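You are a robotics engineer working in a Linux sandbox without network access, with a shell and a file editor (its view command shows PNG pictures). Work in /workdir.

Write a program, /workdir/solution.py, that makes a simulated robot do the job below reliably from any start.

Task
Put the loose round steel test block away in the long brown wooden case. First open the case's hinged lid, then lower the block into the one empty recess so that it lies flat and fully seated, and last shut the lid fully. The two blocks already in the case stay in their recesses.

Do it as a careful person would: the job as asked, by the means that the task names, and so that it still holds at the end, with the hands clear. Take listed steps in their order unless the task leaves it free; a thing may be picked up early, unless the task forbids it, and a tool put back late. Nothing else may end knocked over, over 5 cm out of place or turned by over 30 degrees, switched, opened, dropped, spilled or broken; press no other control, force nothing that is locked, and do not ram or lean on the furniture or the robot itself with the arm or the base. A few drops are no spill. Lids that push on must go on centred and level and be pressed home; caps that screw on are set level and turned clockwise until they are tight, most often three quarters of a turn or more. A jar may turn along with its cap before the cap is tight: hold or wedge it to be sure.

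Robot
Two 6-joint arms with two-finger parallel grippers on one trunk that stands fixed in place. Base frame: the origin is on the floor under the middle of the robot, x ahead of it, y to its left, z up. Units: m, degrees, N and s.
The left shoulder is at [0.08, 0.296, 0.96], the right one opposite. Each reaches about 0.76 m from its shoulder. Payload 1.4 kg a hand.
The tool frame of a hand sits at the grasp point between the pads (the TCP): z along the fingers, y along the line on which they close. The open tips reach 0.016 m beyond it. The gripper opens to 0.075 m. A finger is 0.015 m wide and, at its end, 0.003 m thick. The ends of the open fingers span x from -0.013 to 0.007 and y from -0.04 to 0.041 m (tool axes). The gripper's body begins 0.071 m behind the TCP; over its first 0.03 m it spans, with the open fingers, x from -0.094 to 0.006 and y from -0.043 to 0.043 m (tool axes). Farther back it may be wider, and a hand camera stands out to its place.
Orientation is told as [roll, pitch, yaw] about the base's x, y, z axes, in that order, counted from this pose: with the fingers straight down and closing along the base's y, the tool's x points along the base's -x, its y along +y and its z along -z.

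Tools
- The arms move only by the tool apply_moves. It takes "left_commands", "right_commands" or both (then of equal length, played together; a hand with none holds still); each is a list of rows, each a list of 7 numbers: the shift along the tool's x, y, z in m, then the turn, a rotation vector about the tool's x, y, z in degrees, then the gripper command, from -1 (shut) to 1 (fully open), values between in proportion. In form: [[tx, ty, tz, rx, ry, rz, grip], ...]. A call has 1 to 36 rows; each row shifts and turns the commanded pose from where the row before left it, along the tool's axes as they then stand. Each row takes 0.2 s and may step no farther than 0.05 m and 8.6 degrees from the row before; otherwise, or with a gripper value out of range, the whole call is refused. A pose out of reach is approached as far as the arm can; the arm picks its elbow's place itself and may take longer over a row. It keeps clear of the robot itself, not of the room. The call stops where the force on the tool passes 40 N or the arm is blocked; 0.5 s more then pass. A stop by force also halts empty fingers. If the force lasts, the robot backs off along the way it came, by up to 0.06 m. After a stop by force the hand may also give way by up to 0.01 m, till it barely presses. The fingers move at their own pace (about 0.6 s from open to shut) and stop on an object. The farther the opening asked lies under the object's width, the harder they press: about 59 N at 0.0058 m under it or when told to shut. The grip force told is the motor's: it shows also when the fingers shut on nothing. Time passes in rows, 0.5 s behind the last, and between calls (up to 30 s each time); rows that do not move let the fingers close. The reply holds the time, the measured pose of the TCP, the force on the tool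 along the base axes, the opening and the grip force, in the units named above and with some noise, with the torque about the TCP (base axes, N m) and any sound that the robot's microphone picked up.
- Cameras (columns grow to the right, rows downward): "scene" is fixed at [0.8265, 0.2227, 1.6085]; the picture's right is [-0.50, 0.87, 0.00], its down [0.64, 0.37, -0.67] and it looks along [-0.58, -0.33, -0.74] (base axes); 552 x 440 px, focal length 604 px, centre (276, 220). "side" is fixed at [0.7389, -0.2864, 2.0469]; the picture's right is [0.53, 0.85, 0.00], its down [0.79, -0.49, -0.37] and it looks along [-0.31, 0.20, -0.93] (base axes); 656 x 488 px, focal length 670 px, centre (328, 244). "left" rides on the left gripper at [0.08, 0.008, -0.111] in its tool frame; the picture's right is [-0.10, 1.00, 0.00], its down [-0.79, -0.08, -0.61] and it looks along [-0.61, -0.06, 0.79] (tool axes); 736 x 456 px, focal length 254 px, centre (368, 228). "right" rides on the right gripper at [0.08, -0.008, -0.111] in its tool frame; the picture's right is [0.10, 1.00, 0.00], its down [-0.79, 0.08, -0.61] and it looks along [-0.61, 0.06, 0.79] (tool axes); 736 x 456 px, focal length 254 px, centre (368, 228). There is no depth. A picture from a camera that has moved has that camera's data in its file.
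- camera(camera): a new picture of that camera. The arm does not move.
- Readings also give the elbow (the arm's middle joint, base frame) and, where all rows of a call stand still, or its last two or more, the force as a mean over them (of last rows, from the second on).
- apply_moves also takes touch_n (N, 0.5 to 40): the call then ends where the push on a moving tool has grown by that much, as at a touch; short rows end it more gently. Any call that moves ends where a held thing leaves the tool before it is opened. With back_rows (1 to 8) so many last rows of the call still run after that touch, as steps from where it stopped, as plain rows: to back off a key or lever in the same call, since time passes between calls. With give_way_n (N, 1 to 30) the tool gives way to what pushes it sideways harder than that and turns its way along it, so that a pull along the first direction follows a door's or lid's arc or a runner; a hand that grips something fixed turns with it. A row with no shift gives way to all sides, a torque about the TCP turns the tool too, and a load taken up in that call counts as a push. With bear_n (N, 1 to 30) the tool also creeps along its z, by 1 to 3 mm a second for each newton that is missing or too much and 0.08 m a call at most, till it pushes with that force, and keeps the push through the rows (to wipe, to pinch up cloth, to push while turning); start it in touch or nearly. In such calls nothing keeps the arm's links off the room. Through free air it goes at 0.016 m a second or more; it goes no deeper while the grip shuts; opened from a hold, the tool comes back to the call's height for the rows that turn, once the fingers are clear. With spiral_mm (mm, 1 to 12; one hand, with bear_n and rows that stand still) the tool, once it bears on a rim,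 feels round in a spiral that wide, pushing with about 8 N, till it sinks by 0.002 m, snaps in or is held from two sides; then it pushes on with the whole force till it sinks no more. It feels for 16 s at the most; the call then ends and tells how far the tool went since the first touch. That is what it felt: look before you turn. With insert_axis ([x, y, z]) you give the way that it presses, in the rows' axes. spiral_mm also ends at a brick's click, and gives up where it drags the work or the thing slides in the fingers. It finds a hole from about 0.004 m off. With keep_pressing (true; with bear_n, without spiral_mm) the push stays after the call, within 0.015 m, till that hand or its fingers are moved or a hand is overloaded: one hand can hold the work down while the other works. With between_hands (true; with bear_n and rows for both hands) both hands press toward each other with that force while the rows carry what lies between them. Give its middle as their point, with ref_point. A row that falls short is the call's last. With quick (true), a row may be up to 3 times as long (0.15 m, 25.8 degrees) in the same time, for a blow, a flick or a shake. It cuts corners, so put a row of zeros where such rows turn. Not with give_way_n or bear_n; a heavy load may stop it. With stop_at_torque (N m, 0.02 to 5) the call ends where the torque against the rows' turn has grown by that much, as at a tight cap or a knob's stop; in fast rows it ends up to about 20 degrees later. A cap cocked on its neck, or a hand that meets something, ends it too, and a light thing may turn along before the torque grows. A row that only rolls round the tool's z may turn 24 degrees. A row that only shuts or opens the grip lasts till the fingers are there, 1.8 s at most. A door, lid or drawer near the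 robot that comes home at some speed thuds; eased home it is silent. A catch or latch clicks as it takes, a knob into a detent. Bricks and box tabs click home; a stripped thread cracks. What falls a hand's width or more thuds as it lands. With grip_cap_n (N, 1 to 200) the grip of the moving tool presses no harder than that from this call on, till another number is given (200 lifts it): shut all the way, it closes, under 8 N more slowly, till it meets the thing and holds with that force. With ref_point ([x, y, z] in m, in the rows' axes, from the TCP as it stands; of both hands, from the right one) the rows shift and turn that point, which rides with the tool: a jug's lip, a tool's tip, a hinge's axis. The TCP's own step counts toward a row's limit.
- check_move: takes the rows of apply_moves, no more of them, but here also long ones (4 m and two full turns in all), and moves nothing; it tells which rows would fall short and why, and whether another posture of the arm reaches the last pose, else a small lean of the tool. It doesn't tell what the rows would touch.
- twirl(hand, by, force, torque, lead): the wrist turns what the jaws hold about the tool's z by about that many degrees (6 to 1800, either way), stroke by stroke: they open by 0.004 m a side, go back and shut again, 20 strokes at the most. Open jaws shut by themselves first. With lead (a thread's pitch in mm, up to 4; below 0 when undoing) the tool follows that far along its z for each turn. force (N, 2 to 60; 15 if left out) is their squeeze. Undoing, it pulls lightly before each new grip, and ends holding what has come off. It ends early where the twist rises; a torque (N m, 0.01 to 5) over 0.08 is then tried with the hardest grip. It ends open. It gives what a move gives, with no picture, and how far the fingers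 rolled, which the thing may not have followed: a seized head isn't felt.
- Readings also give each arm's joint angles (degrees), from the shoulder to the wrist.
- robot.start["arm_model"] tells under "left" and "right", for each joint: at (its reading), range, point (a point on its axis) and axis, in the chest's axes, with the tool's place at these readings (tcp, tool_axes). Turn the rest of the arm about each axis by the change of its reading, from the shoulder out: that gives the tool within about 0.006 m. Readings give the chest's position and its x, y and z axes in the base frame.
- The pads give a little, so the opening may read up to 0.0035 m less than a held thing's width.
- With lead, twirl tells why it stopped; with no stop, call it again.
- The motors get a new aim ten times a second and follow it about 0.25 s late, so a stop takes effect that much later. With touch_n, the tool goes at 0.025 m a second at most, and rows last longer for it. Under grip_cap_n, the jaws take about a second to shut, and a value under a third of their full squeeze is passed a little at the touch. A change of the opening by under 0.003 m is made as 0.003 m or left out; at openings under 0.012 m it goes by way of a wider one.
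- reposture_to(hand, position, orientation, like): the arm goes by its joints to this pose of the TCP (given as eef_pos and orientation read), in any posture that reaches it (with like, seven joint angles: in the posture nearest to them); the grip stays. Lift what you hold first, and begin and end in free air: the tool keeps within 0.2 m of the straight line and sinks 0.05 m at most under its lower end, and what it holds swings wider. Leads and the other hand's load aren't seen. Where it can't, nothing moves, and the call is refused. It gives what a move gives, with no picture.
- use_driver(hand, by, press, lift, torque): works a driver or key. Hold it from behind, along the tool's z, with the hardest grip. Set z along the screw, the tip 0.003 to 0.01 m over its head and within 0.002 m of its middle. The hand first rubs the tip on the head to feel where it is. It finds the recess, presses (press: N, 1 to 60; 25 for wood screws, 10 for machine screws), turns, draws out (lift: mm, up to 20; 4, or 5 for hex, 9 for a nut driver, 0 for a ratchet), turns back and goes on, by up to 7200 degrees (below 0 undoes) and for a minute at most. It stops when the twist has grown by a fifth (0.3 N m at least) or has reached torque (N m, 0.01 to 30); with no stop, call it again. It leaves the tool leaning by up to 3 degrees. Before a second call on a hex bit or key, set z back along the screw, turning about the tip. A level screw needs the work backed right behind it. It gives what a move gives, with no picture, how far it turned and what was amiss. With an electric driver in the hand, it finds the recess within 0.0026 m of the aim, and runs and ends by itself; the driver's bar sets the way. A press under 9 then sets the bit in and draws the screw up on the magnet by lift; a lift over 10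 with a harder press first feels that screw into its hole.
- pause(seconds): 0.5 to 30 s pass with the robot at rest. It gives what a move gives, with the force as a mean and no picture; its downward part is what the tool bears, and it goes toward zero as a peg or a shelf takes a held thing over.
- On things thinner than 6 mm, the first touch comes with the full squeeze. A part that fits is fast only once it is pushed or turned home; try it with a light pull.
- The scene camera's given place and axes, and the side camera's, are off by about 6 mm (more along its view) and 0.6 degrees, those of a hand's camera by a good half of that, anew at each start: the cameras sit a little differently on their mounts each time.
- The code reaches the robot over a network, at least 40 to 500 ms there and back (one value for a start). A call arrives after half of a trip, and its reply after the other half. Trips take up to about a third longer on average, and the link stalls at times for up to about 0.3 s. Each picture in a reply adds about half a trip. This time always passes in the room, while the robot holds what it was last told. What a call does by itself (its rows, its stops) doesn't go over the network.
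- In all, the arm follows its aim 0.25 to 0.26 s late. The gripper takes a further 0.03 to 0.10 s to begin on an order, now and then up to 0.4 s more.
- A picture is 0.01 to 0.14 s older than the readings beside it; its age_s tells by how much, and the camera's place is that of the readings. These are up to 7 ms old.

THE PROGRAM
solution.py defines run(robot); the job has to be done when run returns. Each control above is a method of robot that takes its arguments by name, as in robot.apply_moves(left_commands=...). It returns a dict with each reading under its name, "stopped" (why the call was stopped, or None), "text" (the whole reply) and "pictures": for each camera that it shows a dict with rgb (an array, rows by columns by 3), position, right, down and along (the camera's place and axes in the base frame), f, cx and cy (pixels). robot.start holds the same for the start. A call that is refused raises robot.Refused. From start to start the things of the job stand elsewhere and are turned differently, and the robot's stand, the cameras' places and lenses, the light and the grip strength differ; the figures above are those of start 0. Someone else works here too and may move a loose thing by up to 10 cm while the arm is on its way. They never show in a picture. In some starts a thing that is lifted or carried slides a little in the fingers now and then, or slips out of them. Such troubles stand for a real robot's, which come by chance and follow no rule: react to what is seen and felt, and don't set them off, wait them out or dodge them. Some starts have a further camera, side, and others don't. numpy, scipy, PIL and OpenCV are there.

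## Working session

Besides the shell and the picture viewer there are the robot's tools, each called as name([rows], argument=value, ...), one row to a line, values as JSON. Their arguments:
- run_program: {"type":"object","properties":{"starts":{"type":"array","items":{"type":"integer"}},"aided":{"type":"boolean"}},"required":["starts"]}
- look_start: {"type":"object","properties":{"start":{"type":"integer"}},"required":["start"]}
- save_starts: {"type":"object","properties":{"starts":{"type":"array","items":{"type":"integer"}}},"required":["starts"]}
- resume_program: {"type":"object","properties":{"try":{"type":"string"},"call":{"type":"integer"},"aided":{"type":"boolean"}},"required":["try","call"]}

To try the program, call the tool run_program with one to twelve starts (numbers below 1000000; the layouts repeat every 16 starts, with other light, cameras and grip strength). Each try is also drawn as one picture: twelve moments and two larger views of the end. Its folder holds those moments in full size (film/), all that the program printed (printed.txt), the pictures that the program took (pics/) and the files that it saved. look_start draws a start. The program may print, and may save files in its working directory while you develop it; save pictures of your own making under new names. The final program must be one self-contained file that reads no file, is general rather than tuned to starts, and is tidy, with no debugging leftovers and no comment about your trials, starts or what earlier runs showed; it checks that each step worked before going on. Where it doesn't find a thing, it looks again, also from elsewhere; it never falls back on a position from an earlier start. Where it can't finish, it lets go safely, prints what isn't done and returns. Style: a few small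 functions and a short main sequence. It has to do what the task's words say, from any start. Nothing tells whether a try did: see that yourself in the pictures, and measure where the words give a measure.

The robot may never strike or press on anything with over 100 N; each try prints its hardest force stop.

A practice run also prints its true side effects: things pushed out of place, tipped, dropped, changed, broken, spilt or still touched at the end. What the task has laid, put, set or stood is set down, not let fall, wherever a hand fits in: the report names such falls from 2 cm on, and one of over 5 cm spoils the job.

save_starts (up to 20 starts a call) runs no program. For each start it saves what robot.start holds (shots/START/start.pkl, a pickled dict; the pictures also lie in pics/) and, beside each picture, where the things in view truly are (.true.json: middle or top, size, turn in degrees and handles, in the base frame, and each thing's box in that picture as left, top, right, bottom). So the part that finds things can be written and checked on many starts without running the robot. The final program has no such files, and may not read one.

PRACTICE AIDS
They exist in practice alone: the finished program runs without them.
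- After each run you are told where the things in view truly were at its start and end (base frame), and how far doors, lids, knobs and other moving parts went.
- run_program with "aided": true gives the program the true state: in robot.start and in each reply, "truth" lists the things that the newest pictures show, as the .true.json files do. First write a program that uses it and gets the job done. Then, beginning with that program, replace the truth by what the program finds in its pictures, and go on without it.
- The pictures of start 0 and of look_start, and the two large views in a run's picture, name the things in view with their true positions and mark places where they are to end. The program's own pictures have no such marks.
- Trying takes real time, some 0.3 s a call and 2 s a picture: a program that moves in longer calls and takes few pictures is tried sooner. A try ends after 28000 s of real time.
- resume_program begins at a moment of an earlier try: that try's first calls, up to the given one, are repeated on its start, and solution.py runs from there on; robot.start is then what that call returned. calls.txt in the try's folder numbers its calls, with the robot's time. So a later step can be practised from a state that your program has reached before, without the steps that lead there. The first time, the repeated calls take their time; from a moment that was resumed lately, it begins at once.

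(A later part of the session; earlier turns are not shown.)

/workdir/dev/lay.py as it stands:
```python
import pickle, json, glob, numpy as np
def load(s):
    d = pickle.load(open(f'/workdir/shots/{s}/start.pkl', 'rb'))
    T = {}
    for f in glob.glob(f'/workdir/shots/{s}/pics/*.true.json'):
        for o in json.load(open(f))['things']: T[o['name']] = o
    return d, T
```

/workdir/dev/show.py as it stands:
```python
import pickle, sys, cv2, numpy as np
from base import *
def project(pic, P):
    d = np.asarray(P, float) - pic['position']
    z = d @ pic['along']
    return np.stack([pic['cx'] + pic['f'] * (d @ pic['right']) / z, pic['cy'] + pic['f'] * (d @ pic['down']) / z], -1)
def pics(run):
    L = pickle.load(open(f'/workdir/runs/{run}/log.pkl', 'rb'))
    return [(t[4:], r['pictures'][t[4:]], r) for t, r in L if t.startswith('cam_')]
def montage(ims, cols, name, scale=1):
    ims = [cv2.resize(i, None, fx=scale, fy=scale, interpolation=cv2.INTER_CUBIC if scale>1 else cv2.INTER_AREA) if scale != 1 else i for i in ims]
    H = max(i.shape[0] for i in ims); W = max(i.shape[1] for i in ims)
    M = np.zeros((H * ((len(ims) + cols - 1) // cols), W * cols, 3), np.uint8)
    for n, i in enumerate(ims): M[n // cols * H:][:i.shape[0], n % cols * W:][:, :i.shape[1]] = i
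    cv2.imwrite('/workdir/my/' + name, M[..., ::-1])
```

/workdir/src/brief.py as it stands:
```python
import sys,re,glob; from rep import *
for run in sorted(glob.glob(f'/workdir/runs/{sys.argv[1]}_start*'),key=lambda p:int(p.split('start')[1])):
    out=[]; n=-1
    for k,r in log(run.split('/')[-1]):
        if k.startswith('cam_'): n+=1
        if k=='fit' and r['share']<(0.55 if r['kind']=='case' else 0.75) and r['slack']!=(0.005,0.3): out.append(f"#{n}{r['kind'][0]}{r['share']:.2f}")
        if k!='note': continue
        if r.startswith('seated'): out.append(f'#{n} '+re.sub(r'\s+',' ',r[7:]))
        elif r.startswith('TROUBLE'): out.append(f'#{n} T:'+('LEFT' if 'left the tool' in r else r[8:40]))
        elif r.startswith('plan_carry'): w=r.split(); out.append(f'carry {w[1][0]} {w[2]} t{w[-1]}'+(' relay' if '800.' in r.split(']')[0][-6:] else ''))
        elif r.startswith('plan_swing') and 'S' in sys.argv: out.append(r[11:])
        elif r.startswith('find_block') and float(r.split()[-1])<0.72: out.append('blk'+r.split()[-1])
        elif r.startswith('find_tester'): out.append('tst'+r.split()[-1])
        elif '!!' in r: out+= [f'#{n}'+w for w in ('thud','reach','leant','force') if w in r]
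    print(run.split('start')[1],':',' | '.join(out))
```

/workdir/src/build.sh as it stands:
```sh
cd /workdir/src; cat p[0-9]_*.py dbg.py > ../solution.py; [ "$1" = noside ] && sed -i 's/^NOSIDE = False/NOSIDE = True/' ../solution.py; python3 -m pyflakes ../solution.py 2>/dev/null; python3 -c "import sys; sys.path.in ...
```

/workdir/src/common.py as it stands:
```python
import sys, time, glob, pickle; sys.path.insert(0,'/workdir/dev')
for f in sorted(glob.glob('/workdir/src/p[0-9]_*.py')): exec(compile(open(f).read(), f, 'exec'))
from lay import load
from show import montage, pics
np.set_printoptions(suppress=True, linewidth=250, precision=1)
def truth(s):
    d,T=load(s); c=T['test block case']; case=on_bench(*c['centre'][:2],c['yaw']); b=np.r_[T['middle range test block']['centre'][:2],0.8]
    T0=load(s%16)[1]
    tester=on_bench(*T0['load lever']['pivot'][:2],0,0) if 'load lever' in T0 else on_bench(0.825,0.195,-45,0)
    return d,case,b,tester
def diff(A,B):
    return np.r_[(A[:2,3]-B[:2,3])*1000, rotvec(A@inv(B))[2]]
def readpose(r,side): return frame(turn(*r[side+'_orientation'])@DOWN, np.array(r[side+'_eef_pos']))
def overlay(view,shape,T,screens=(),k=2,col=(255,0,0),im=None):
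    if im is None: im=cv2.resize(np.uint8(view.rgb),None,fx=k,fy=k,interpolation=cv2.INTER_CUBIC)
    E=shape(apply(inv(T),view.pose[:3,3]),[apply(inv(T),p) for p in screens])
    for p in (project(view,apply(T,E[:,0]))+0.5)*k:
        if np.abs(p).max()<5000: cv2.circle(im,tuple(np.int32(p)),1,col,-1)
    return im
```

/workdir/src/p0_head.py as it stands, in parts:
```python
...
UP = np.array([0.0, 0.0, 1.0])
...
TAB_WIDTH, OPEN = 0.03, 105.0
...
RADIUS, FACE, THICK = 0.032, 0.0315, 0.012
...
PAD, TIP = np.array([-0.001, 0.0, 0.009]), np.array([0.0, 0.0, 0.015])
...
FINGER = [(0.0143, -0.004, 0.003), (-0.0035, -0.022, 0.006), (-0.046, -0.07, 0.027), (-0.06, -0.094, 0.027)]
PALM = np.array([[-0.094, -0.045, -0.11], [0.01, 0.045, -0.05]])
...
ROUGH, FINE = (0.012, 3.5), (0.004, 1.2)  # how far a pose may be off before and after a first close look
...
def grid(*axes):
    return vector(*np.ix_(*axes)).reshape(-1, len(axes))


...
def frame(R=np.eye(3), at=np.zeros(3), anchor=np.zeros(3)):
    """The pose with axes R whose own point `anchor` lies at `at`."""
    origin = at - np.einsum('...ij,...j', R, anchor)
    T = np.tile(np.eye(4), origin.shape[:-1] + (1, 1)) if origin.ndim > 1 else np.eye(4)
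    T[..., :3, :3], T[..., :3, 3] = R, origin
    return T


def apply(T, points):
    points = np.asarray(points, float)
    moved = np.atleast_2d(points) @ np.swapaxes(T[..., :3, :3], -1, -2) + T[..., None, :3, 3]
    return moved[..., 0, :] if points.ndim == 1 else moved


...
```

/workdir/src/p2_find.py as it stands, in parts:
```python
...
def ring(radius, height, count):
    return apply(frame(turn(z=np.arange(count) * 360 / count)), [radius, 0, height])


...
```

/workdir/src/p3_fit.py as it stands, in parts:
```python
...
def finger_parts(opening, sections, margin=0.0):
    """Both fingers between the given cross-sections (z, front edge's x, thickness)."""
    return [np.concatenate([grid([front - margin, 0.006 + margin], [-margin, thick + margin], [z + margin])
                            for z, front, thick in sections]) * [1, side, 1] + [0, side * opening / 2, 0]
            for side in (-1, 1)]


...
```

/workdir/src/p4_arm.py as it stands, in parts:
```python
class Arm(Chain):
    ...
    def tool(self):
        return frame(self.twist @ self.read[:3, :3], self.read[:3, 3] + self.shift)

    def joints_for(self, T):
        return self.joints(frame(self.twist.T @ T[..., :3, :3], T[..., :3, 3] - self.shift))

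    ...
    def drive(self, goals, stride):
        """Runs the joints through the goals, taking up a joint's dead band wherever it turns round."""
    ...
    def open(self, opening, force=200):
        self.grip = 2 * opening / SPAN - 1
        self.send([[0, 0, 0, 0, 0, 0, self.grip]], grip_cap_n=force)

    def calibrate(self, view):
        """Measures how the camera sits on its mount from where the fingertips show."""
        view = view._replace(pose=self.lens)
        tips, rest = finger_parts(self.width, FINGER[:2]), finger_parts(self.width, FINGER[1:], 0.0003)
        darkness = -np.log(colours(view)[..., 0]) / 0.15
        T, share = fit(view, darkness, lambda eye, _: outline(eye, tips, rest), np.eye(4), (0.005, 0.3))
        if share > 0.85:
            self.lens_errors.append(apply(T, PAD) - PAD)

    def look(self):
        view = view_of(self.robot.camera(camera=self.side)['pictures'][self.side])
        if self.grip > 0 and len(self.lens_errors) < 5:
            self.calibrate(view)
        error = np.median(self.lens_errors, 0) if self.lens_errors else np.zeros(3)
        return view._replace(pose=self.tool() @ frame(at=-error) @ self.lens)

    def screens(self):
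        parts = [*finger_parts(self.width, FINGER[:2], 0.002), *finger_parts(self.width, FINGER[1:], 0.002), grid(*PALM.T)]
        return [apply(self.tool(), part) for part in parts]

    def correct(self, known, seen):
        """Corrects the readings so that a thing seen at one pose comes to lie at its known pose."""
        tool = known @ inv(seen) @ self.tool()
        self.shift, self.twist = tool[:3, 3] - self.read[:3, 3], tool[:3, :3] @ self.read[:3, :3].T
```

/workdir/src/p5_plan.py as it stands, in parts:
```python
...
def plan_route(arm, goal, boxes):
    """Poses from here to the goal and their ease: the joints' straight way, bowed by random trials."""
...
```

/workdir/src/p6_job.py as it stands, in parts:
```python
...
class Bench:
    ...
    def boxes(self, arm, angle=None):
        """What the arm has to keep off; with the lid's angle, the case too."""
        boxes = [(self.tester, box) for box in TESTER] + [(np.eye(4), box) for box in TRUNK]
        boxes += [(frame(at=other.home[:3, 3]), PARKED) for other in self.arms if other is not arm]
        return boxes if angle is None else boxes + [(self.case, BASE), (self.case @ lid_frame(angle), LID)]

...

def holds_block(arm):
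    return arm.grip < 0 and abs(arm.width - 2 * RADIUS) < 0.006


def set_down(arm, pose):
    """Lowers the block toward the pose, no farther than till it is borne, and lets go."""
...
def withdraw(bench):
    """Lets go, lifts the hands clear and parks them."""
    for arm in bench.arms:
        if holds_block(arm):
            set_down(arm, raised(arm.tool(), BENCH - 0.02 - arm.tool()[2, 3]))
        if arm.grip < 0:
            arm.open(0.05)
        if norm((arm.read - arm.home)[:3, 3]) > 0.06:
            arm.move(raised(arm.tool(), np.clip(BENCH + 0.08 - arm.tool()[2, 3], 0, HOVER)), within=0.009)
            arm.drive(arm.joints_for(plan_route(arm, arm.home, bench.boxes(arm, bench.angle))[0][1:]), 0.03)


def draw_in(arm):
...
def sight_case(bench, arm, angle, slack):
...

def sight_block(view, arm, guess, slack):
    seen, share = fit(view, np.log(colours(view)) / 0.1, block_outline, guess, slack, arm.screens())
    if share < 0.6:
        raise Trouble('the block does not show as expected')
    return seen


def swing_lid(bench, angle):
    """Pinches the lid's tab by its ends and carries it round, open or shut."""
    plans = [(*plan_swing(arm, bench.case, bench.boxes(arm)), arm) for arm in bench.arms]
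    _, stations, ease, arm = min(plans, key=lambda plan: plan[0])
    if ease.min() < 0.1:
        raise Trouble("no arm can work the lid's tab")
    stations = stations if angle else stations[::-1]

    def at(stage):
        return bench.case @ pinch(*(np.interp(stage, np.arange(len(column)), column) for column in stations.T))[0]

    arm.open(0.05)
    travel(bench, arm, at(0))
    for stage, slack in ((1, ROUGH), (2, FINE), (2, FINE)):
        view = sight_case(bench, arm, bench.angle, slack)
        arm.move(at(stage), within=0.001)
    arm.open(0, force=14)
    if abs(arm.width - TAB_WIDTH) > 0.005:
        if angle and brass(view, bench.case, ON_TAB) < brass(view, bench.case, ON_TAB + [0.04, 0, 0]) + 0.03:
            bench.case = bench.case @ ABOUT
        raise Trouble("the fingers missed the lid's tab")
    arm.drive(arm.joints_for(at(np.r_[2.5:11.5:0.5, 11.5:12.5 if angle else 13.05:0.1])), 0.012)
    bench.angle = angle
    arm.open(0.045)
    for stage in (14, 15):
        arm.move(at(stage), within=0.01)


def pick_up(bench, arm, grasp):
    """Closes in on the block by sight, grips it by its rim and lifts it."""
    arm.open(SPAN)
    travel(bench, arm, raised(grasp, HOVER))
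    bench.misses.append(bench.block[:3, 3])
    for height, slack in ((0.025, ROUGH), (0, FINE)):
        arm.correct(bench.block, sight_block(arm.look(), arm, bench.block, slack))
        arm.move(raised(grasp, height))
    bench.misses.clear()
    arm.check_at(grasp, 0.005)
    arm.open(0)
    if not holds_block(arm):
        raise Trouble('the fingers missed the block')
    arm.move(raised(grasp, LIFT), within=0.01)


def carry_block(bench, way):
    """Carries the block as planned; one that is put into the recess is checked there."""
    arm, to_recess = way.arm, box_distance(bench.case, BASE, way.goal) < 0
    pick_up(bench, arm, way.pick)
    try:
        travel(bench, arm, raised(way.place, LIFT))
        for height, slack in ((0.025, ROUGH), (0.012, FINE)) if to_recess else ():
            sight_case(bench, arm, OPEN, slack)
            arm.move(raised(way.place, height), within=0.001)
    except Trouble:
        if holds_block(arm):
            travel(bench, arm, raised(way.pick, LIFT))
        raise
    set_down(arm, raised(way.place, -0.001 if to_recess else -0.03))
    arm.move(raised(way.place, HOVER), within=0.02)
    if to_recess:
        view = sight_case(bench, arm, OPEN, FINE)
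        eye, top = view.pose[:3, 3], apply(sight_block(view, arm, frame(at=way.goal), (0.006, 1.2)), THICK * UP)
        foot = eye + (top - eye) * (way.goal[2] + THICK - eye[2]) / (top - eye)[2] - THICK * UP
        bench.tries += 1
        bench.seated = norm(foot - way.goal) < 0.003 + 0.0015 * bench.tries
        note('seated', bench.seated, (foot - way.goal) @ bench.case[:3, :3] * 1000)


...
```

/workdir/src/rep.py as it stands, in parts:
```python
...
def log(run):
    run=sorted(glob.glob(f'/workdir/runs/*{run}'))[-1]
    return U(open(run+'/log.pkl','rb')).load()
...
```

```bash
cd /workdir/src; python3 brief.py 019; python3 - <<'E'
exec(open('common.py').read())
from rep import log
for run in ('019_start2','019_start3','019_start14','019_start0','019_start7'):
    L=log(run); calls=[r for k,r in L if k=='apply_moves']
    i=[j for j,r in enumerate(calls) if r['args'].get('grip_cap_n')==14][-1]
    for r in calls[i:i+4]:
        side=[k for k in r['args'] if k.endswith('commands')][0][:-9]; rows=np.array(r['args'][side+'_commands'])
        print(run,r['time'],len(rows),'thud' in r['text'],r[side+'_grip_width'],np.round(r[side+'_eef_pos'],4).tolist(),r[side+'_ft_force'],np.round(norm(rows[:,:3],axis=1)*1000).astype(int).tolist() if len(rows)>9 else '')
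E
```

```text
0 : tst0.49 | carry r 0.92 t40 | carry r 0.92 t40 | #10b0.13 | #10 T:the block does not show as expec | carry r 0.92 t40 | #14 T:LEFT | carry r 0.92 t40 | #21 True [ 2.1 -0.3 0. ]
2 : tst0.61 | carry l 0.48 t45 | carry l 0.47 t50 | #12reach | #12reach | #13c0.26 | #13 T:the case does not show as expect | carry r 0.8 t0 | #19c0.52 | #20 True [-2.4 1.4 0. ] | #25thud
3 : tst0.64 | carry r 0.92 t40 | carry r 0.92 t40 | #13 True [-0.1 -2. 0. ] | #18thud
5 : tst0.73 | carry l 0.86 t45 | carry l 0.86 t45 | #9b0.74 | #10b0.67 | #10 T:the fingers missed the block | carry l 0.86 t45 | #13b0.39 | #13 T:the block does not show as expec | carry l 0.86 t45 | #16b0.41 | #16 T:the block does not show as expec | carry l 0.86 t45 | #22c0.54 | #23 True [ 0.5 -0.8 0. ] | #28thud | #28 T:LEFT
7 : tst0.61 | carry r 0.81 t0 | carry r 0.82 t0 | #13 True [ 0.3 -0.5 0. ] | #18thud
10 : tst0.77 | carry r 0.92 t40 | #3 T:no arm can work the lid's tab | carry r 0.92 t40 | #5 T:no arm can work the lid's tab | carry r 0.92 t40 | #7 T:no arm can work the lid's tab | carry r 0.92 t40 | #9 T:no arm can work the lid's tab | carry r 0.92 t40 | #11 T:no arm can work the lid's tab | carry r 0.92 t40 | #13 T:no arm can work the lid's tab | carry r 0.92 t40 | #15 T:no arm can work the lid's tab | carry r 0.92 t40 | #17 T:no arm can work the lid's tab | carry r 0.92 t40 | #19 T:no arm can work the lid's tab | carry r 0.92 t40 | #21 T:no arm can work the lid's tab | carry r 0.92 t40 | #23 T:no arm can work the lid's tab | carry r 0.92 t40 | #25 T:no arm can work the lid's tab
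13 : tst0.53 | carry l 0.61 t45 relay | carry l 0.61 t45 relay | carry r 0.92 t40 | #17 True [1.3 0.6 0. ] | #22 T:LEFT | #27thud
14 : tst0.46 | carry l 0.91 t45 | carry l 0.91 t45 | #13 True [ 0.4 -0.3 0. ] | #20thud
019_start2 245.3 1 False 0.0297 [0.4241, -0.1862, 0.9273] [0.3, 0.9, 0.0] 
019_start2 253.6 36 False 0.0299 [0.5306, -0.0982, 0.8382] [-1.4, -0.2, 2.0] [6, 8, 9, 9, 9, 9, 9, 9, 9, 9, 9, 9, 9, 9, 8, 8, 9, 9, 2, 9, 9, 9, 9, 2, 2, 2, 2, 2, 2, 2, 2, 2, 2, 6, 2, 2]
019_start2 255.2 3 True 0.0299 [0.5309, -0.0978, 0.8354] [-1.2, -1.1, 3.5] 
019_start2 256.6 1 False 0.0449 [0.531, -0.0966, 0.8341] [-4.5, -1.7, 0.3] 
019_start3 149.3 1 False 0.03 [0.5619, -0.0354, 0.9317] [1.9, -0.7, 0.4] 
019_start3 157.2 36 False 0.0296 [0.4269, -0.0065, 0.84] [0.3, 1.0, 2.9] [2, 9, 9, 9, 9, 9, 9, 9, 9, 9, 9, 9, 9, 9, 9, 9, 9, 9, 6, 6, 9, 9, 2, 2, 2, 2, 2, 2, 2, 2, 2, 2, 2, 2, 2, 2]
019_start3 158.1 1 True 0.0296 [0.4267, -0.0064, 0.8375] [2.5, -1.6, 1.0] 
019_start3 159.2 1 False 0.0448 [0.4266, -0.0047, 0.8368] [0.4, 0.0, 2.5] 
019_start14 182.9 1 False 0.0298 [0.5004, -0.1208, 0.9281] [7.8, -4.5, 1.2] 
019_start14 190.9 36 False 0.0295 [0.5075, 0.0144, 0.846] [-11.9, 3.5, -0.4] [3, 9, 3, 10, 10, 10, 0, 9, 9, 2, 9, 9, 9, 9, 9, 9, 6, 6, 9, 9, 4, 8, 8, 3, 8, 8, 8, 2, 2, 2, 2, 2, 2, 2, 2, 2]
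019_start14 192.8 6 False 0.0295 [0.5072, 0.0152, 0.8366] [-12.2, 3.4, -0.7] 
019_start14 193.9 1 True 0.0445 [0.5079, 0.0162, 0.8359] [-6.5, 2.4, -0.2] 
019_start0 230.9 1 False 0.0298 [0.4425, -0.1262, 0.9325] [-2.6, -0.1, 0.5] 
019_start0 238.8 36 False 0.0298 [0.4299, -0.2719, 0.8407] [-3.7, 1.1, 0.4] [8, 11, 9, 9, 9, 9, 9, 9, 9, 8, 10, 9, 9, 3, 9, 9, 9, 9, 8, 9, 9, 9, 2, 2, 2, 2, 2, 2, 2, 2, 2, 2, 2, 2, 2, 6]
019_start0 240.1 3 False 0.0297 [0.4301, -0.2726, 0.8389] [1.2, -0.9, 0.3] 
019_start0 241.1 1 False 0.0449 [0.4291, -0.2727, 0.8385] [-1.4, 1.0, 1.4] 
019_start7 139.9 1 False 0.0296 [0.4233, -0.1199, 0.9291] [-2.1, -0.2, 0.4] 
019_start7 147.7 36 False 0.0296 [0.4144, -0.2616, 0.8414] [0.3, 0.0, 1.6] [11, 10, 9, 9, 9, 3, 9, 9, 9, 9, 9, 9, 9, 9, 9, 9, 3, 8, 9, 9, 9, 9, 9, 2, 2, 2, 2, 2, 2, 2, 2, 2, 2, 2, 2, 2]
019_start7 148.7 2 False 0.0299 [0.4143, -0.262, 0.8379] [-0.1, -1.2, 2.4] 
019_start7 149.4 1 True 0.0447 [0.4165, -0.2632, 0.8367] [0.4, -1.1, 2.1] 
```

```bash
cd /workdir/src; python3 - <<'E'
import re
p=open('p6_job.py').read()
p=p.replace('''            arm.drive(arm.joints_for(plan_route(arm, arm.home, bench.boxes(arm, bench.angle))[0][1:]), 0.03)
''','''            arm.drive(arm.joints_for(plan_route(arm, arm.home, bench.boxes(arm, bench.angle))[0][1:]), 0.03)
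        arm.shift, arm.twist = np.zeros(3), np.eye(3)
''')
p=p.replace('''def holds_block(arm):
    return arm.grip < 0 and abs(arm.width - 2 * RADIUS) < 0.006


''','')
p=p.replace('holds_block(arm)','arm.holds_block()')
p=p.replace('''def sight_block(view, arm, guess, slack):''','''def sight_block(view, arm, guess, slack, least=0.6):''').replace("    if share < 0.6:\n","    if share < least:\n")
p=p.replace('''    for height, slack in ((0.025, ROUGH), (0, FINE)):
        arm.correct(bench.block, sight_block(arm.look(), arm, bench.block, slack))
''','''    for height, slack, least in ((0.025, ROUGH, max(0.9 - 0.1 * len(bench.misses), 0.6)), (0, FINE, 0.6)):
        arm.correct(bench.block, sight_block(arm.look(), arm, bench.block, slack, least))
''')
p=p.replace("view = sight_case(bench, arm, OPEN, FINE)\n        eye","view = sight_case(bench, arm, OPEN, ROUGH)\n        eye")
p=p.replace('''    arm.drive(arm.joints_for(at(np.r_[2.5:11.5:0.5, 11.5:12.5 if angle else 13.05:0.1])), 0.012)
''','''    arc = at(np.r_[2.5:11.5:0.5, 11.5:12.45:0.1])
    if not angle:
        arc = np.r_[arc, at(np.r_[12.45:13:0.035]), frame(at=np.outer(np.r_[0:-0.0035:-0.0006], UP)) @ at(13)]
    arm.drive(arm.joints_for(arc), 0.012)
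''')
open('p6_job.py','w').write(p)
p=open('p4_arm.py').read()
p=p.replace('''    def screens(self):
        parts = [*finger_parts(self.width, FINGER[:2], 0.002), *finger_parts(self.width, FINGER[1:], 0.002), grid(*PALM.T)]
        return [apply(self.tool(), part) for part in parts]
''','''    def screens(self):
        """What hides things from the hand's camera."""
        parts = [*finger_parts(self.width, FINGER[:2], 0.002), *finger_parts(self.width, FINGER[1:], 0.002), grid(*PALM.T)]
        block = apply(self.tool(), PAD) + np.r_[ring(0.035, -0.013, 16), ring(0.035, 0.006, 16)]
        return [apply(self.tool(), part) for part in parts] + [block] * self.holds_block()
''')
p=p.replace('''    def calibrate(self, view):''','''    def holds_block(self):
        return self.grip < 0 and abs(self.width - 2 * RADIUS) < 0.006

    def calibrate(self, view):''')
open('p4_arm.py','w').write(p)
E
sh build.sh
```

```text
(no output)
```

run_program(starts=[10,1,4,6,8,9,11,12,15])

```text
start 10: the program ran to its end; ended at 515 s after 237 calls; force stops 0; side effects: none; picture: runs/020_start10/film.png
truly, at the start (base frame, m): block case lid middle [0.553, -0.11, 0.828], turned to -0.0 degrees (shut 0.0, open 105.0); middle range test block middle [0.454, 0.065, 0.806], turned -63.0 degrees; block case top [0.553, -0.11, 0.807], turned 25.0 degrees; handwheel middle [0.475, 0.35, 1.009], turned to -0.0 degrees (shut -1350.0, open 1560.0); anvil middle [0.478, 0.35, 1.129], slid to -0.0 (shut -0.03, open 0.035); load lever middle [0.516, 0.211, 0.942], turned to -0.0 degrees (shut 0.0, open 60.0); test block case middle [0.553, -0.11, 0.808], turned 25.0 degrees
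truly, at the end (base frame, m): block case lid middle [0.556, -0.107, 0.828], turned to -0.0 degrees (shut 0.0, open 105.0); block case top [0.556, -0.107, 0.807], turned 24.0 degrees; handwheel middle [0.475, 0.35, 1.009], turned to -0.0 degrees (shut -1350.0, open 1560.0); anvil middle [0.478, 0.35, 1.129], slid to -0.0 (shut -0.03, open 0.035); load lever middle [0.516, 0.211, 0.942], turned to -0.0 degrees (shut 0.0, open 60.0); low range test block middle [0.48, -0.148, 0.813], turned 14.0 degrees
truly, parts that move: block case lid turns from 0 (shut) to 105 (open) degrees: -0 at the start, -0 to 105 on the way, -0 at the end; handwheel turns from -1350 (shut) to 1560 (open) degrees: -0 at the start, -0 to -0 on the way, -0 at the end; anvil slides from -30 (shut) to 35 (open) mm: -0 at the start, -0 to -0 on the way, -0 at the end; load lever turns from 0 (shut) to 60 (open) degrees: -0 at the start, -0 to -0 on the way, -0 at the end
stopped in row 34 (right hand): the held thing left the tool; the commanded pose is now the measured one
the block does not show as expected
the block does not show as expected
t 514.4

start 1: the program ran to its end; ended at 176 s after 79 calls; force stops 0; side effects: none; picture: runs/020_start1/film.png
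truly, at the start (base frame, m): block case lid middle [0.569, -0.037, 0.828], turned to -0.0 degrees (shut 0.0, open 105.0); middle range test block middle [0.352, 0.025, 0.806], turned 111.0 degrees; block case top [0.569, -0.037, 0.807], turned -79.0 degrees; load lever middle [0.466, 0.261, 0.942], turned to -0.0 degrees (shut 0.0, open 60.0); handwheel middle [0.425, 0.4, 1.009], turned to -0.0 degrees (shut -1350.0, open 1560.0); anvil middle [0.428, 0.4, 1.129], slid to -0.0 (shut -0.03, open 0.035); test block case middle [0.569, -0.037, 0.808], turned -79.0 degrees; magnifying glass middle [0.63, -0.27, 0.809], turned 5.0 degrees
truly, at the end (base frame, m): block case lid middle [0.568, -0.037, 0.828], turned to -0.0 degrees (shut 0.0, open 105.0); middle range test block middle [0.572, -0.036, 0.813], turned 63.0 degrees; block case top [0.569, -0.037, 0.807], turned -79.0 degrees; handwheel middle [0.425, 0.4, 1.009], turned to -0.0 degrees (shut -1350.0, open 1560.0); load lever middle [0.466, 0.261, 0.942], turned to -0.0 degrees (shut 0.0, open 60.0); anvil middle [0.428, 0.4, 1.129], slid to -0.0 (shut -0.03, open 0.035)
truly, parts that move: block case lid turns from 0 (shut) to 105 (open) degrees: -0 at the start, -0 to 105 on the way, -0 at the end; load lever turns from 0 (shut) to 60 (open) degrees: -0 at the start, -0 to -0 on the way, -0 at the end; handwheel turns from -1350 (shut) to 1560 (open) degrees: -0 at the start, -0 to -0 on the way, -0 at the end; anvil slides from -30 (shut) to 35 (open) mm: -0 at the start, -0 to -0 on the way, -0 at the end
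t 175.3

start 4: the program ran to its end; ended at 227 s after 103 calls; force stops 0; side effects: none; picture: runs/020_start4/film.png
truly, at the start (base frame, m): block case lid middle [0.582, 0.173, 0.828], turned to -0.0 degrees (shut 0.0, open 105.0); middle range test block middle [0.358, 0.079, 0.806], turned 68.0 degrees; block case top [0.582, 0.173, 0.807], turned -70.0 degrees; load lever middle [0.466, 0.311, 0.942], turned to -0.0 degrees (shut 0.0, open 60.0); handwheel middle [0.424, 0.45, 1.009], turned to -0.0 degrees (shut -1350.0, open 1560.0); anvil middle [0.428, 0.45, 1.129], slid to -0.0 (shut -0.03, open 0.035); magnifying glass middle [0.67, -0.169, 0.809], turned 5.0 degrees; test block case middle [0.582, 0.173, 0.808], turned -70.0 degrees
truly, at the end (base frame, m): block case lid middle [0.582, 0.173, 0.828], turned to -0.0 degrees (shut 0.0, open 105.0); block case top [0.582, 0.173, 0.807], turned -70.0 degrees; handwheel middle [0.424, 0.45, 1.009], turned to -0.0 degrees (shut -1350.0, open 1560.0); load lever middle [0.466, 0.311, 0.942], turned to -0.0 degrees (shut 0.0, open 60.0); anvil middle [0.428, 0.45, 1.129], slid to -0.0 (shut -0.03, open 0.035)
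truly, parts that move: block case lid turns from 0 (shut) to 105 (open) degrees: -0 at the start, -0 to 105 on the way, -0 at the end; load lever turns from 0 (shut) to 60 (open) degrees: -0 at the start, -0 to -0 on the way, -0 at the end; handwheel turns from -1350 (shut) to 1560 (open) degrees: -0 at the start, -0 to -0 on the way, -0 at the end; anvil slides from -30 (shut) to 35 (open) mm: -0 at the start, -0 to -0 on the way, -0 at the end; spare wall switch turns from 0 (shut) to 10 (open) degrees: -0 at the start, -0 to -0 on the way, -0 at the end; hardness tester wall switch turns from 0 (shut) to 10 (open) degrees: 10 at the start, 10 to 10 on the way, 10 at the end
stopped in row 6 (left hand): the held thing left the tool; the commanded pose is now the measured one
t 225.5

start 6: the program ran to its end; ended at 356 s after 179 calls; force stops 0; side effects: none; picture: runs/020_start6/film.png
truly, at the start (base frame, m): block case lid middle [0.602, -0.068, 0.828], turned to -0.0 degrees (shut 0.0, open 105.0); middle range test block middle [0.389, 0.005, 0.806], turned -111.0 degrees; block case top [0.602, -0.068, 0.807], turned -31.0 degrees; handwheel middle [0.475, 0.35, 1.009], turned to -0.0 degrees (shut -1350.0, open 1560.0); anvil middle [0.478, 0.35, 1.129], slid to -0.0 (shut -0.03, open 0.035); load lever middle [0.516, 0.211, 0.942], turned to -0.0 degrees (shut 0.0, open 60.0); test block case middle [0.602, -0.068, 0.808], turned -31.0 degrees; load dial middle [0.5, 0.222, 1.41], turned to 60.0 degrees (shut -60.0, open 60.0)
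truly, at the end (base frame, m): block case lid middle [0.602, -0.068, 0.828], turned to -0.0 degrees (shut 0.0, open 105.0); middle range test block middle [0.602, -0.066, 0.813], turned -59.0 degrees; block case top [0.602, -0.068, 0.807], turned -31.0 degrees; handwheel middle [0.475, 0.35, 1.009], turned to -0.0 degrees (shut -1350.0, open 1560.0); anvil middle [0.478, 0.35, 1.129], slid to -0.0 (shut -0.03, open 0.035); load lever middle [0.516, 0.211, 0.942], turned to -0.0 degrees (shut 0.0, open 60.0)
truly, parts that move: block case lid turns from 0 (shut) to 105 (open) degrees: -0 at the start, -0 to 105 on the way, -0 at the end; handwheel turns from -1350 (shut) to 1560 (open) degrees: -0 at the start, -0 to -0 on the way, -0 at the end; anvil slides from -30 (shut) to 35 (open) mm: -0 at the start, -0 to -0 on the way, -0 at the end; load lever turns from 0 (shut) to 60 (open) degrees: -0 at the start, -0 to -0 on the way, -0 at the end; load dial turns from -60 (shut) to 60 (open) degrees: 60 at the start, 60 to 60 on the way, 60 at the end; diamond indenter slides from 0 (shut) to 5 (open) mm: -0 at the start, -0 to -0 on the way, -0 at the end
the block does not show as expected
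the block does not show as expected
stopped in row 6 (right hand): the held thing left the tool; the commanded pose is now the measured one
t 355.8

start 8: the program ran to its end; ended at 195 s after 93 calls; force stops 0; side effects: none; picture: runs/020_start8/film.png
truly, at the start (base frame, m): block case lid middle [0.578, -0.047, 0.828], turned to -0.0 degrees (shut 0.0, open 105.0); middle range test block middle [0.392, 0.043, 0.806], turned 95.0 degrees; block case top [0.578, -0.047, 0.807], turned -42.0 degrees; load lever middle [0.466, 0.261, 0.942], turned to -0.0 degrees (shut 0.0, open 60.0); handwheel middle [0.425, 0.4, 1.009], turned to -0.0 degrees (shut -1350.0, open 1560.0); anvil middle [0.428, 0.4, 1.129], slid to -0.0 (shut -0.03, open 0.035); test block case middle [0.578, -0.047, 0.808], turned -42.0 degrees; load dial middle [0.45, 0.272, 1.41], turned to 60.0 degrees (shut -60.0, open 60.0)
truly, at the end (base frame, m): block case lid middle [0.578, -0.048, 0.828], turned to -0.0 degrees (shut 0.0, open 105.0); middle range test block middle [0.58, -0.049, 0.813], turned 119.0 degrees; block case top [0.578, -0.047, 0.807], turned -42.0 degrees; handwheel middle [0.425, 0.4, 1.009], turned to -0.0 degrees (shut -1350.0, open 1560.0); load lever middle [0.466, 0.261, 0.942], turned to -0.0 degrees (shut 0.0, open 60.0); anvil middle [0.428, 0.4, 1.129], slid to -0.0 (shut -0.03, open 0.035)
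truly, parts that move: block case lid turns from 0 (shut) to 105 (open) degrees: -0 at the start, -0 to 105 on the way, -0 at the end; load lever turns from 0 (shut) to 60 (open) degrees: -0 at the start, -0 to -0 on the way, -0 at the end; handwheel turns from -1350 (shut) to 1560 (open) degrees: -0 at the start, -0 to -0 on the way, -0 at the end; anvil slides from -30 (shut) to 35 (open) mm: -0 at the start, -0 to -0 on the way, -0 at the end; load dial turns from -60 (shut) to 60 (open) degrees: 60 at the start, 60 to 60 on the way, 60 at the end; diamond indenter slides from 0 (shut) to 5 (open) mm: -0 at the start, -0 to -0 on the way, -0 at the end
stopped in row 3 (right hand): the held thing left the tool; the commanded pose is now the measured one
t 193.9

start 9: the program ran to its end; ended at 204 s after 87 calls; force stops 0; side effects: none; picture: runs/020_start9/film.png
truly, at the start (base frame, m): block case lid middle [0.517, -0.151, 0.828], turned to -0.0 degrees (shut 0.0, open 105.0); middle range test block middle [0.418, 0.01, 0.806], turned 40.0 degrees; block case top [0.517, -0.15, 0.807], turned 0.0 degrees; load lever middle [0.466, 0.261, 0.942], turned to -0.0 degrees (shut 0.0, open 60.0); handwheel middle [0.425, 0.4, 1.009], turned to -0.0 degrees (shut -1350.0, open 1560.0); anvil middle [0.428, 0.4, 1.129], slid to -0.0 (shut -0.03, open 0.035); test block case middle [0.517, -0.15, 0.808], turned 0.0 degrees
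truly, at the end (base frame, m): block case lid middle [0.517, -0.15, 0.828], turned to -0.0 degrees (shut 0.0, open 105.0); middle range test block middle [0.521, -0.15, 0.813], turned 163.0 degrees; block case top [0.517, -0.15, 0.807], turned 0.0 degrees; handwheel middle [0.425, 0.4, 1.009], turned to -0.0 degrees (shut -1350.0, open 1560.0); load lever middle [0.466, 0.261, 0.942], turned to -0.0 degrees (shut 0.0, open 60.0); anvil middle [0.428, 0.4, 1.129], slid to -0.0 (shut -0.03, open 0.035); test block case middle [0.517, -0.15, 0.808], turned 0.0 degrees
truly, parts that move: block case lid turns from 0 (shut) to 105 (open) degrees: -0 at the start, -0 to 105 on the way, -0 at the end; load lever turns from 0 (shut) to 60 (open) degrees: -0 at the start, -0 to -0 on the way, -0 at the end; handwheel turns from -1350 (shut) to 1560 (open) degrees: -0 at the start, -0 to -0 on the way, -0 at the end; anvil slides from -30 (shut) to 35 (open) mm: -0 at the start, -0 to -0 on the way, -0 at the end
t 202.0

start 11: the program ran to its end; ended at 168 s after 85 calls; force stops 0; side effects: none; picture: runs/020_start11/film.png
truly, at the start (base frame, m): block case lid middle [0.555, 0.015, 0.828], turned to -0.0 degrees (shut 0.0, open 105.0); middle range test block middle [0.365, 0.116, 0.806], turned 15.0 degrees; block case top [0.555, 0.015, 0.807], turned -117.0 degrees; load lever middle [0.466, 0.261, 0.942], turned to -0.0 degrees (shut 0.0, open 60.0); handwheel middle [0.424, 0.4, 1.009], turned to -0.0 degrees (shut -1350.0, open 1560.0); anvil middle [0.428, 0.4, 1.129], slid to -0.0 (shut -0.03, open 0.035); magnifying glass middle [0.693, -0.27, 0.809], turned 5.0 degrees; test block case middle [0.555, 0.015, 0.808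], turned -117.0 degrees; load dial middle [0.45, 0.272, 1.41], turned to 60.0 degrees (shut -60.0, open 60.0)
truly, at the end (base frame, m): block case lid middle [0.554, 0.016, 0.828], turned to -0.0 degrees (shut 0.0, open 105.0); block case top [0.555, 0.015, 0.807], turned -117.0 degrees; handwheel middle [0.424, 0.4, 1.009], turned to -0.0 degrees (shut -1350.0, open 1560.0); load lever middle [0.466, 0.261, 0.942], turned to -0.0 degrees (shut 0.0, open 60.0); anvil middle [0.428, 0.4, 1.129], slid to -0.0 (shut -0.03, open 0.035)
truly, parts that move: block case lid turns from 0 (shut) to 105 (open) degrees: -0 at the start, -0 to 105 on the way, -0 at the end; load lever turns from 0 (shut) to 60 (open) degrees: -0 at the start, -0 to -0 on the way, -0 at the end; handwheel turns from -1350 (shut) to 1560 (open) degrees: -0 at the start, -0 to -0 on the way, -0 at the end; anvil slides from -30 (shut) to 35 (open) mm: -0 at the start, -0 to -0 on the way, -0 at the end; load dial turns from -60 (shut) to 60 (open) degrees: 60 at the start, 60 to 60 on the way, 60 at the end
t 167.2

start 12: the program ran to its end; ended at 196 s after 83 calls; force stops 0; side effects: none; picture: runs/020_start12/film.png
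truly, at the start (base frame, m): block case lid middle [0.55, -0.014, 0.828], turned to -0.0 degrees (shut 0.0, open 105.0); middle range test block middle [0.365, -0.027, 0.806], turned -127.0 degrees; block case top [0.55, -0.014, 0.807], turned -58.0 degrees; load lever middle [0.466, 0.161, 0.942], turned to -0.0 degrees (shut 0.0, open 60.0); handwheel middle [0.425, 0.3, 1.009], turned to -0.0 degrees (shut -1350.0, open 1560.0); anvil middle [0.428, 0.3, 1.129], slid to -0.0 (shut -0.03, open 0.035); test block case middle [0.55, -0.014, 0.808], turned -58.0 degrees; load dial middle [0.45, 0.172, 1.41], turned to 60.0 degrees (shut -60.0, open 60.0)
truly, at the end (base frame, m): block case lid middle [0.55, -0.014, 0.828], turned to -0.0 degrees (shut 0.0, open 105.0); middle range test block middle [0.551, -0.014, 0.813], turned -144.0 degrees; block case top [0.55, -0.014, 0.807], turned -58.0 degrees; handwheel middle [0.425, 0.3, 1.009], turned to -0.0 degrees (shut -1350.0, open 1560.0); anvil middle [0.428, 0.3, 1.129], slid to -0.0 (shut -0.03, open 0.035); load lever middle [0.466, 0.161, 0.942], turned to -0.0 degrees (shut 0.0, open 60.0); waste beaker middle [0.485, 0.604, 0.831], turned -140.0 degrees
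truly, parts that move: block case lid turns from 0 (shut) to 105 (open) degrees: -0 at the start, -0 to 105 on the way, -0 at the end; load lever turns from 0 (shut) to 60 (open) degrees: -0 at the start, -0 to -0 on the way, -0 at the end; handwheel turns from -1350 (shut) to 1560 (open) degrees: -0 at the start, -0 to -0 on the way, -0 at the end; anvil slides from -30 (shut) to 35 (open) mm: -0 at the start, -0 to -0 on the way, -0 at the end; load dial turns from -60 (shut) to 60 (open) degrees: 60 at the start, 60 to 60 on the way, 60 at the end
t 194.2

start 15: the program ran to its end; ended at 230 s after 121 calls; force stops 0; side effects: none; picture: runs/020_start15/film.png
truly, at the start (base frame, m): block case lid middle [0.576, 0.032, 0.828], turned to -0.0 degrees (shut 0.0, open 105.0); middle range test block middle [0.373, -0.143, 0.806], turned -22.0 degrees; block case top [0.576, 0.032, 0.807], turned -37.0 degrees; load lever middle [0.466, 0.261, 0.942], turned to -0.0 degrees (shut 0.0, open 60.0); handwheel middle [0.425, 0.4, 1.009], turned to -0.0 degrees (shut -1350.0, open 1560.0); anvil middle [0.428, 0.4, 1.129], slid to -0.0 (shut -0.03, open 0.035); test block case middle [0.576, 0.032, 0.808], turned -37.0 degrees
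truly, at the end (base frame, m): block case lid middle [0.576, 0.032, 0.828], turned to -0.0 degrees (shut 0.0, open 105.0); middle range test block middle [0.578, 0.031, 0.813], turned 14.0 degrees; block case top [0.576, 0.032, 0.807], turned -37.0 degrees; handwheel middle [0.425, 0.4, 1.009], turned to -0.0 degrees (shut -1350.0, open 1560.0); load lever middle [0.466, 0.261, 0.942], turned to -0.0 degrees (shut 0.0, open 60.0); anvil middle [0.428, 0.4, 1.129], slid to -0.0 (shut -0.03, open 0.035)
truly, parts that move: block case lid turns from 0 (shut) to 105 (open) degrees: -0 at the start, -0 to 105 on the way, -0 at the end; load lever turns from 0 (shut) to 60 (open) degrees: -0 at the start, -0 to -0 on the way, -0 at the end; handwheel turns from -1350 (shut) to 1560 (open) degrees: -0 at the start, -0 to -0 on the way, -0 at the end; anvil slides from -30 (shut) to 35 (open) mm: -0 at the start, -0 to -0 on the way, -0 at the end; diamond indenter slides from 0 (shut) to 5 (open) mm: -0 at the start, -0 to -0 on the way, -0 at the end
t 229.4
```

```bash
cd /workdir/src; python3 brief.py 020; python3 rep.py 020_start10 | grep -v 'brass\|plan_swing left' | cut -c1-150 | head -130
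```

```text
1 : tst0.66 | carry r 0.91 t45 | carry r 0.91 t45 | #13 True [-1. 3.7 0. ] | #18thud
4 : tst0.58 | carry l 0.91 t45 | carry l 0.91 t45 | #10 T:LEFT | carry l 0.91 t45 | #17 True [0.7 2.1 0. ] | #22thud
6 : tst0.68 | carry r 0.91 t45 | carry r 0.91 t45 | #9b0.66 | #9 T:the block does not show as expec | carry r 0.91 t45 | #16 False [ 0.6 -4.5 0. ] | carry r 0.91 t45 | #19b0.73 | #19 T:the block does not show as expec | carry r 0.91 t45 | #23b0.70 | #26 False [4.4 8.6 0. ] | carry r 0.91 t45 | #30 T:LEFT | carry r 0.51 t45 | #37 True [-1.4 2. 0. ]
8 : tst0.62 | carry r 0.91 t45 | carry r 0.91 t45 | #10 T:LEFT | carry r 0.91 t45 | #17 True [1.3 0.6 0. ] | #22thud
9 : tst0.43 | carry r 0.57 t0 | carry r 0.57 t0 | #13 True [ 3.5 -0.7 0. ] | #18thud
10 : tst0.76 | carry r 0.92 t40 | #6 T:LEFT | carry r 0.91 t45 | #10b0.09 | #10 T:the block does not show as expec | blk0.69 | blk0.7 | blk0.67 | carry r 0.83 t45 | #17c0.47 | #18c0.52 | #18reach | #19c0.52 | #19b0.62 | #19 False [ -4.3 -18.6 0. ] | carry r 0.84 t45 | #22 T:the block does not show as expec | blk0.61 | blk0.59 | blk0.65 | carry r 0.1 t50 | #31 False [-12.8 0.9 0. ] | carry r 0.72 t45 | #37reach | #38 False [-7.5 3.8 0. ] | carry r 0.82 t45 | #45 True [2.7 2.8 0. ] | #50thud
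11 : tst0.66 | carry l 0.91 t40 | carry r 0.91 t45 | #13 True [1.3 0.8 0. ]
12 : tst0.62 | carry r 0.91 t45 | carry r 0.91 t45 | #13 True [0.5 0.1 0. ]
15 : tst0.39 | carry r 0.91 t45 | carry r 0.92 t40 | #12reach | #12reach | #13 False [-2.1 -8.5 0. ] | carry r 0.92 t40 | #20 True [1.9 0.5 0. ] | #25thud
find_tester [534.7 233.3  -0.2] 0.76
find_case [ 539.2 -114.    23.8] 0.0 0.89
find_block [443.1  62.6   0. ] 0.8
plan_carry right 0.92 [ 539.2 -114.   807. ] tilt 40
plan_swing right 2.54 0.64
  grip 0.05 0.0
plan_route right [0.9 0.9 1.4]
 fit#4 case 1.00 n224 [15.8  7.2  0.9] [ 1.1 -0.4  1.9]
  move 4 err [-2.7 -0.6  0.5] [ 0.1  0.5 -0.1] F [-1.8, 0.3, -1.5]
 fit#5 case 0.92 n215 [ 1.8 -1.2  0.8] [0.  0.1 0.1]
  move 4 err [-0.5  0.6 -1.6] [-0.1  0.3  0.1] F [-7.8, -1.2, 0.0]
 fit#6 case 0.86 n214 [-0.9  2.1 -0.3] [0.  0.2 0.3]
  move 2 err [ 0.6 -0.4 -0.2] [ 0.1 -0.2  0.1] F [8.8, 0.5, -1.4]
  grip 0.0296 12.8
   !! 48.8 stopped in row 34 (right hand): the held thing left the tool; the commanded pose is now the measured one ['stopped in row 34 (right hand): 
TROUBLE stopped in row 34 (right hand): the held thing left the tool; the commanded pose is now the measured one
  grip 0.0502 0.1
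  move 0 err [0. 0. 0.] [-0. -0.  0.] F [-1.0, -2.4, 0.6]
plan_route right [1.1 0.9 0.9]
find_case [ 556.5 -109.4   24.7] 105.0 0.69
find_block [449.1  62.6   0. ] 0.83
plan_carry right 0.91 [ 556.5 -109.4  807. ] tilt 45
  grip 0.075 0.0
plan_route right [1.3 1.2 2.2]
 fit#9 block 0.94 n96 [3.3 8.6 1.8] [1.2 1.1 0. ]
  move 3 err [-0.4 -0.7  0.8] [-0.1 -0.1  0.2] F [2.8, 5.5, -0.6]
 fit#10 block 0.09 n96 [-0.5  1.4 -0.1] [0.  0.1 0. ]
TROUBLE the block does not show as expected
  move 1 err [ 0.3 -0.3 -0.8] [ 0.  -0.  -0.1] F [-0.7, -1.7, -3.2]
plan_route right [2.2 0.8 0.9]
find_case [ 556.5 -109.4   24.7] 105.0 0.69
find_block [415.4 152.7   0. ] 0.69
plan_route left [0.8 0.8 1.4]
  move 0 err [0. 0. 0.] [-0.  0.  0.] F [-2.2, 3.8, -2.7]
plan_route left [1.4 0.9 0.9]
find_case [ 559.2 -111.    26.2] 105.0 0.69
find_block [395.4 152.8   0. ] 0.7
plan_route right [0.9 0.9 2.4]
  move 0 err [0. 0. 0.] [ 0. -0. -0.] F [-2.1, -2.4, -3.1]
plan_route right [2.5 0.9 0.9]
find_case [ 560.6 -110.6   28.7] 105.0 0.69
find_block [395.4 152.8   0. ] 0.67
plan_carry right 0.83 [ 560.6 -110.6  807. ] tilt 45
  grip 0.075 0.1
plan_route right [0.9 0.5 0.5]
 fit#15 block 0.87 n96 [25.3  6.3  6.3] [0.3 0.3 0.1]
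  move 4 err [ 0.3 -1.5 -1.1] [-0.1  0.1 -0.2] F [-3.4, -3.1, -0.5]
 fit#16 block 0.92 n96 [ 3.1 -2.  -0.9] [ 0.4  0.3 -0.1]
  move 2 err [ 0.1 -0.1 -0.8] [ 0.2  0.1 -0.1] F [-0.1, 0.8, 2.0]
  grip 0.0622 56.7
  move 2 err [-1.2 -2.  -1. ] [-0.6  0.1  0. ] F [2.1, 2.9, -2.8]
plan_route right [0.5 0.5 0.9]
 fit#17 case 0.47 n386 [-19.2   4.2  -1.6] [-0.9  1.5 -1.3]
  move 4 err [-1.1 -0.3  2.1] [-0.2  0.4 -0.1] F [-9.8, -1.7, -4.4]
 fit#18 case 0.52 n313 [-1.3  4.1  0.6] [ 0.6 -0.6 -0.7]
  move 2 err [-0.1  0.   0.3] [ 0.2 -0.6 -0. ] F [12.2, 1.4, -4.3]
   !! 166.8 None ["right hand out of reach, approached as far as the arm can: row 1 (row 1: the arm can't take that pose from this posture; short by 0
  grip 0.0712 0.0
  move 4 err [-13.9  -4.8 -31.8] [-0.7  3.2 -0. ] F [-8.3, -1.0, -0.9]
 fit#19 case 0.52 n390 [-9.8 -6.5 -1.5] [ 1.5 -1.1 -2.3]
 fit#19 block 0.62 n96 [ 7.7  1.4 -9.6] [-0.3  0.8 -0. ]
seated False [ -4.3 -18.6   0. ]
  move 4 err [-14.   -2.  -22.8] [-0.7  2.3 -0.1] F [2.8, 0.0, -2.6]
plan_route right [0.5 0.5 0.9]
find_case [ 558.1 -109.4   23.3] 105.0 0.72
find_block [ 574.6 -113.8    0. ] 0.87
plan_carry right 0.84 [ 558.1 -109.4  807. ] tilt 45
  grip 0.075 0.0
plan_route right [0.8 0.8 1.1]
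 fit#22 block 0.76 n96 [-11.5   7.9  -6.6] [-3.5  3.2  0.3]
TROUBLE the block does not show as expected
  move 4 err [-12.9  -2.2 -20.4] [-0.7  2.2 -0.3] F [-1.1, -0.5, -1.2]
plan_route right [0.7 0.7 0.9]
find_case [ 557.7 -110.6   22.7] 105.0 0.72
find_block [564.6 -95.8   0. ] 0.61
plan_route left [0.9 0.9 1.4]
  move 0 err [0. 0. 0.] [-0.  0. -0.] F [0.8, 0.7, -0.4]
plan_route left [1.3 0.9 0.9]
find_case [ 560.8 -109.4   23.3] 105.0 0.72
find_block [564.6 -95.8   0. ] 0.59
plan_route right [0.9 0.9 2.4]
  move 0 err [0. 0. 0.] [-0. -0.  0.] F [-3.5, -2.1, -2.3]
plan_route right [2.5 0.9 0.9]
find_case [ 559.  -109.2   26.2] 105.0 0.72
find_block [560.6 -91.8   0. ] 0.65
plan_carry right 0.1 [ 559.  -109.2  807. ] tilt 50
  grip 0.075 0.0
plan_route right [0.8 0.5 0.5]
 fit#27 block 0.82 n96 [4.4 4.9 0.5] [ 2.3 -1.2  0. ]
  move 4 err [ -7.6  -1.6 -12.5] [0.1 0.6 0. ] F [-1.4, 0.3, -2.4]
 fit#28 block 0.81 n82 [ 1.1 -0.1  2.3] [ 0.8  0.2 -0. ]
  move 4 err [ 1.   2.3 -1.7] [ 0.8 -1.2  0.2] F [-3.6, -2.1, 5.8]
  grip 0.0626 56.8
  move 4 err [-19.2  -3.  -25. ] [-0.5  4.1 -0.2] F [-5.1, 0.6, -1.8]
plan_route right [-0.2 -0.2  0.9]
 fit#29 case 0.72 n325 [-7.8  2.4  0.2] [-2.3  0.3 -1.6]
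  move 4 err [-16.5  -3.  -13.7] [-0.5  2.3  0.2] F [-9.4, -0.2, -2.6]
 fit#30 case 0.73 n318 [-0.7 -0.4 -0.4] [ 0.4 -0.1 -0.5]
  move 4 err [ -9.3  -1.1 -11.8] [0.4 0.5 0.4] F [-4.3, 0.3, 1.5]
  grip 0.0714 0.0
  move 4 err [-10.7  -3.  -22.9] [-0.5  2.1  0. ] F [-7.6, -0.6, 0.5]
 fit#31 case 0.72 n430 [ 1.  -2.2 -0.3] [-0.   0.1 -0.1]
 fit#31 block 0.89 n96 [-11.8  -3.8  -0.4] [0.1 0.3 0. ]
seated False [-12.8   0.9   0. ]
  move 4 err [ -9.4  -2.8 -19.3] [-0.5  1.8 -0.2] F [-6.1, -0.2, -0.3]
plan_route right [0.6 0.6 0.9]
find_case [ 559.  -105.2   23.3] 105.0 0.78
find_block [ 546.6 -113.7    0. ] 0.98
plan_carry right 0.72 [ 559.  -105.2  807. ] tilt 45
  grip 0.075 0.1
plan_route right [0.8 0.8 1.2]
 fit#34 block 0.94 n96 [-4.   2.8  2.4] [ 1.7 -0.6  0. ]
  move 4 err [ -7.2  -3.6 -13.2] [-0.6  0.9 -0.4] F [-2.4, -0.2, 1.1]
 fit#35 block 0.84 n88 [ 0.8 -2.6  0.1] [ 0.7 -0.3 -0.1]
  move 4 err [ 4.3  0.9 -1.3] [ 0.5 -1.9 -0.1] F [-3.2, 0.1, 2.6]
  grip 0.0628 56.7
  move 4 err [-19.1  -5.8 -23.9] [-1.   4.1 -0.5] F [-9.4, -0.1, -2.4]
plan_route right [0.1 0.1 0.9]
 fit#36 case 0.80 n322 [0.3 2.1 0.3] [-1.2  0.3  1. ]
  move 4 err [-17.7  -1.6 -22.6] [ 0.1  3.5 -0.1] F [2.2, -1.8, -2.1]
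 fit#37 case 0.76 n293 [-0.3  0.3 -0.4] [-0.2  0.   0.1]
  move 4 err [ -7.7   1.4 -12.2] [0.5 1.  0.5] F [-3.9, -1.5, 3.0]
   !! 387.6 None ["right hand out of reach, approached as far as the arm can: row 1 (row 1: the arm can't take that pose from this posture; short by 0
  grip 0.0708 0.0
  move 1 err [ -4.   -4.7 -14.2] [0.1 0.3 0.1] F [-7.3, -0.2, -2.4]
 fit#38 case 0.83 n432 [ 1.2 -2.9 -0.1] [ 0.3  0.1 -0.3]
 fit#38 block 0.80 n96 [-8.5 -0.4  0.4] [0.2 0.1 0.1]
seated False [-7.5  3.8  0. ]
  move 1 err [-4.8 -2.5 -5.2] [-0.3  1.  -0.2] F [-5.1, 0.0, -2.4]
plan_route right [1.  0.9 0.9]
```

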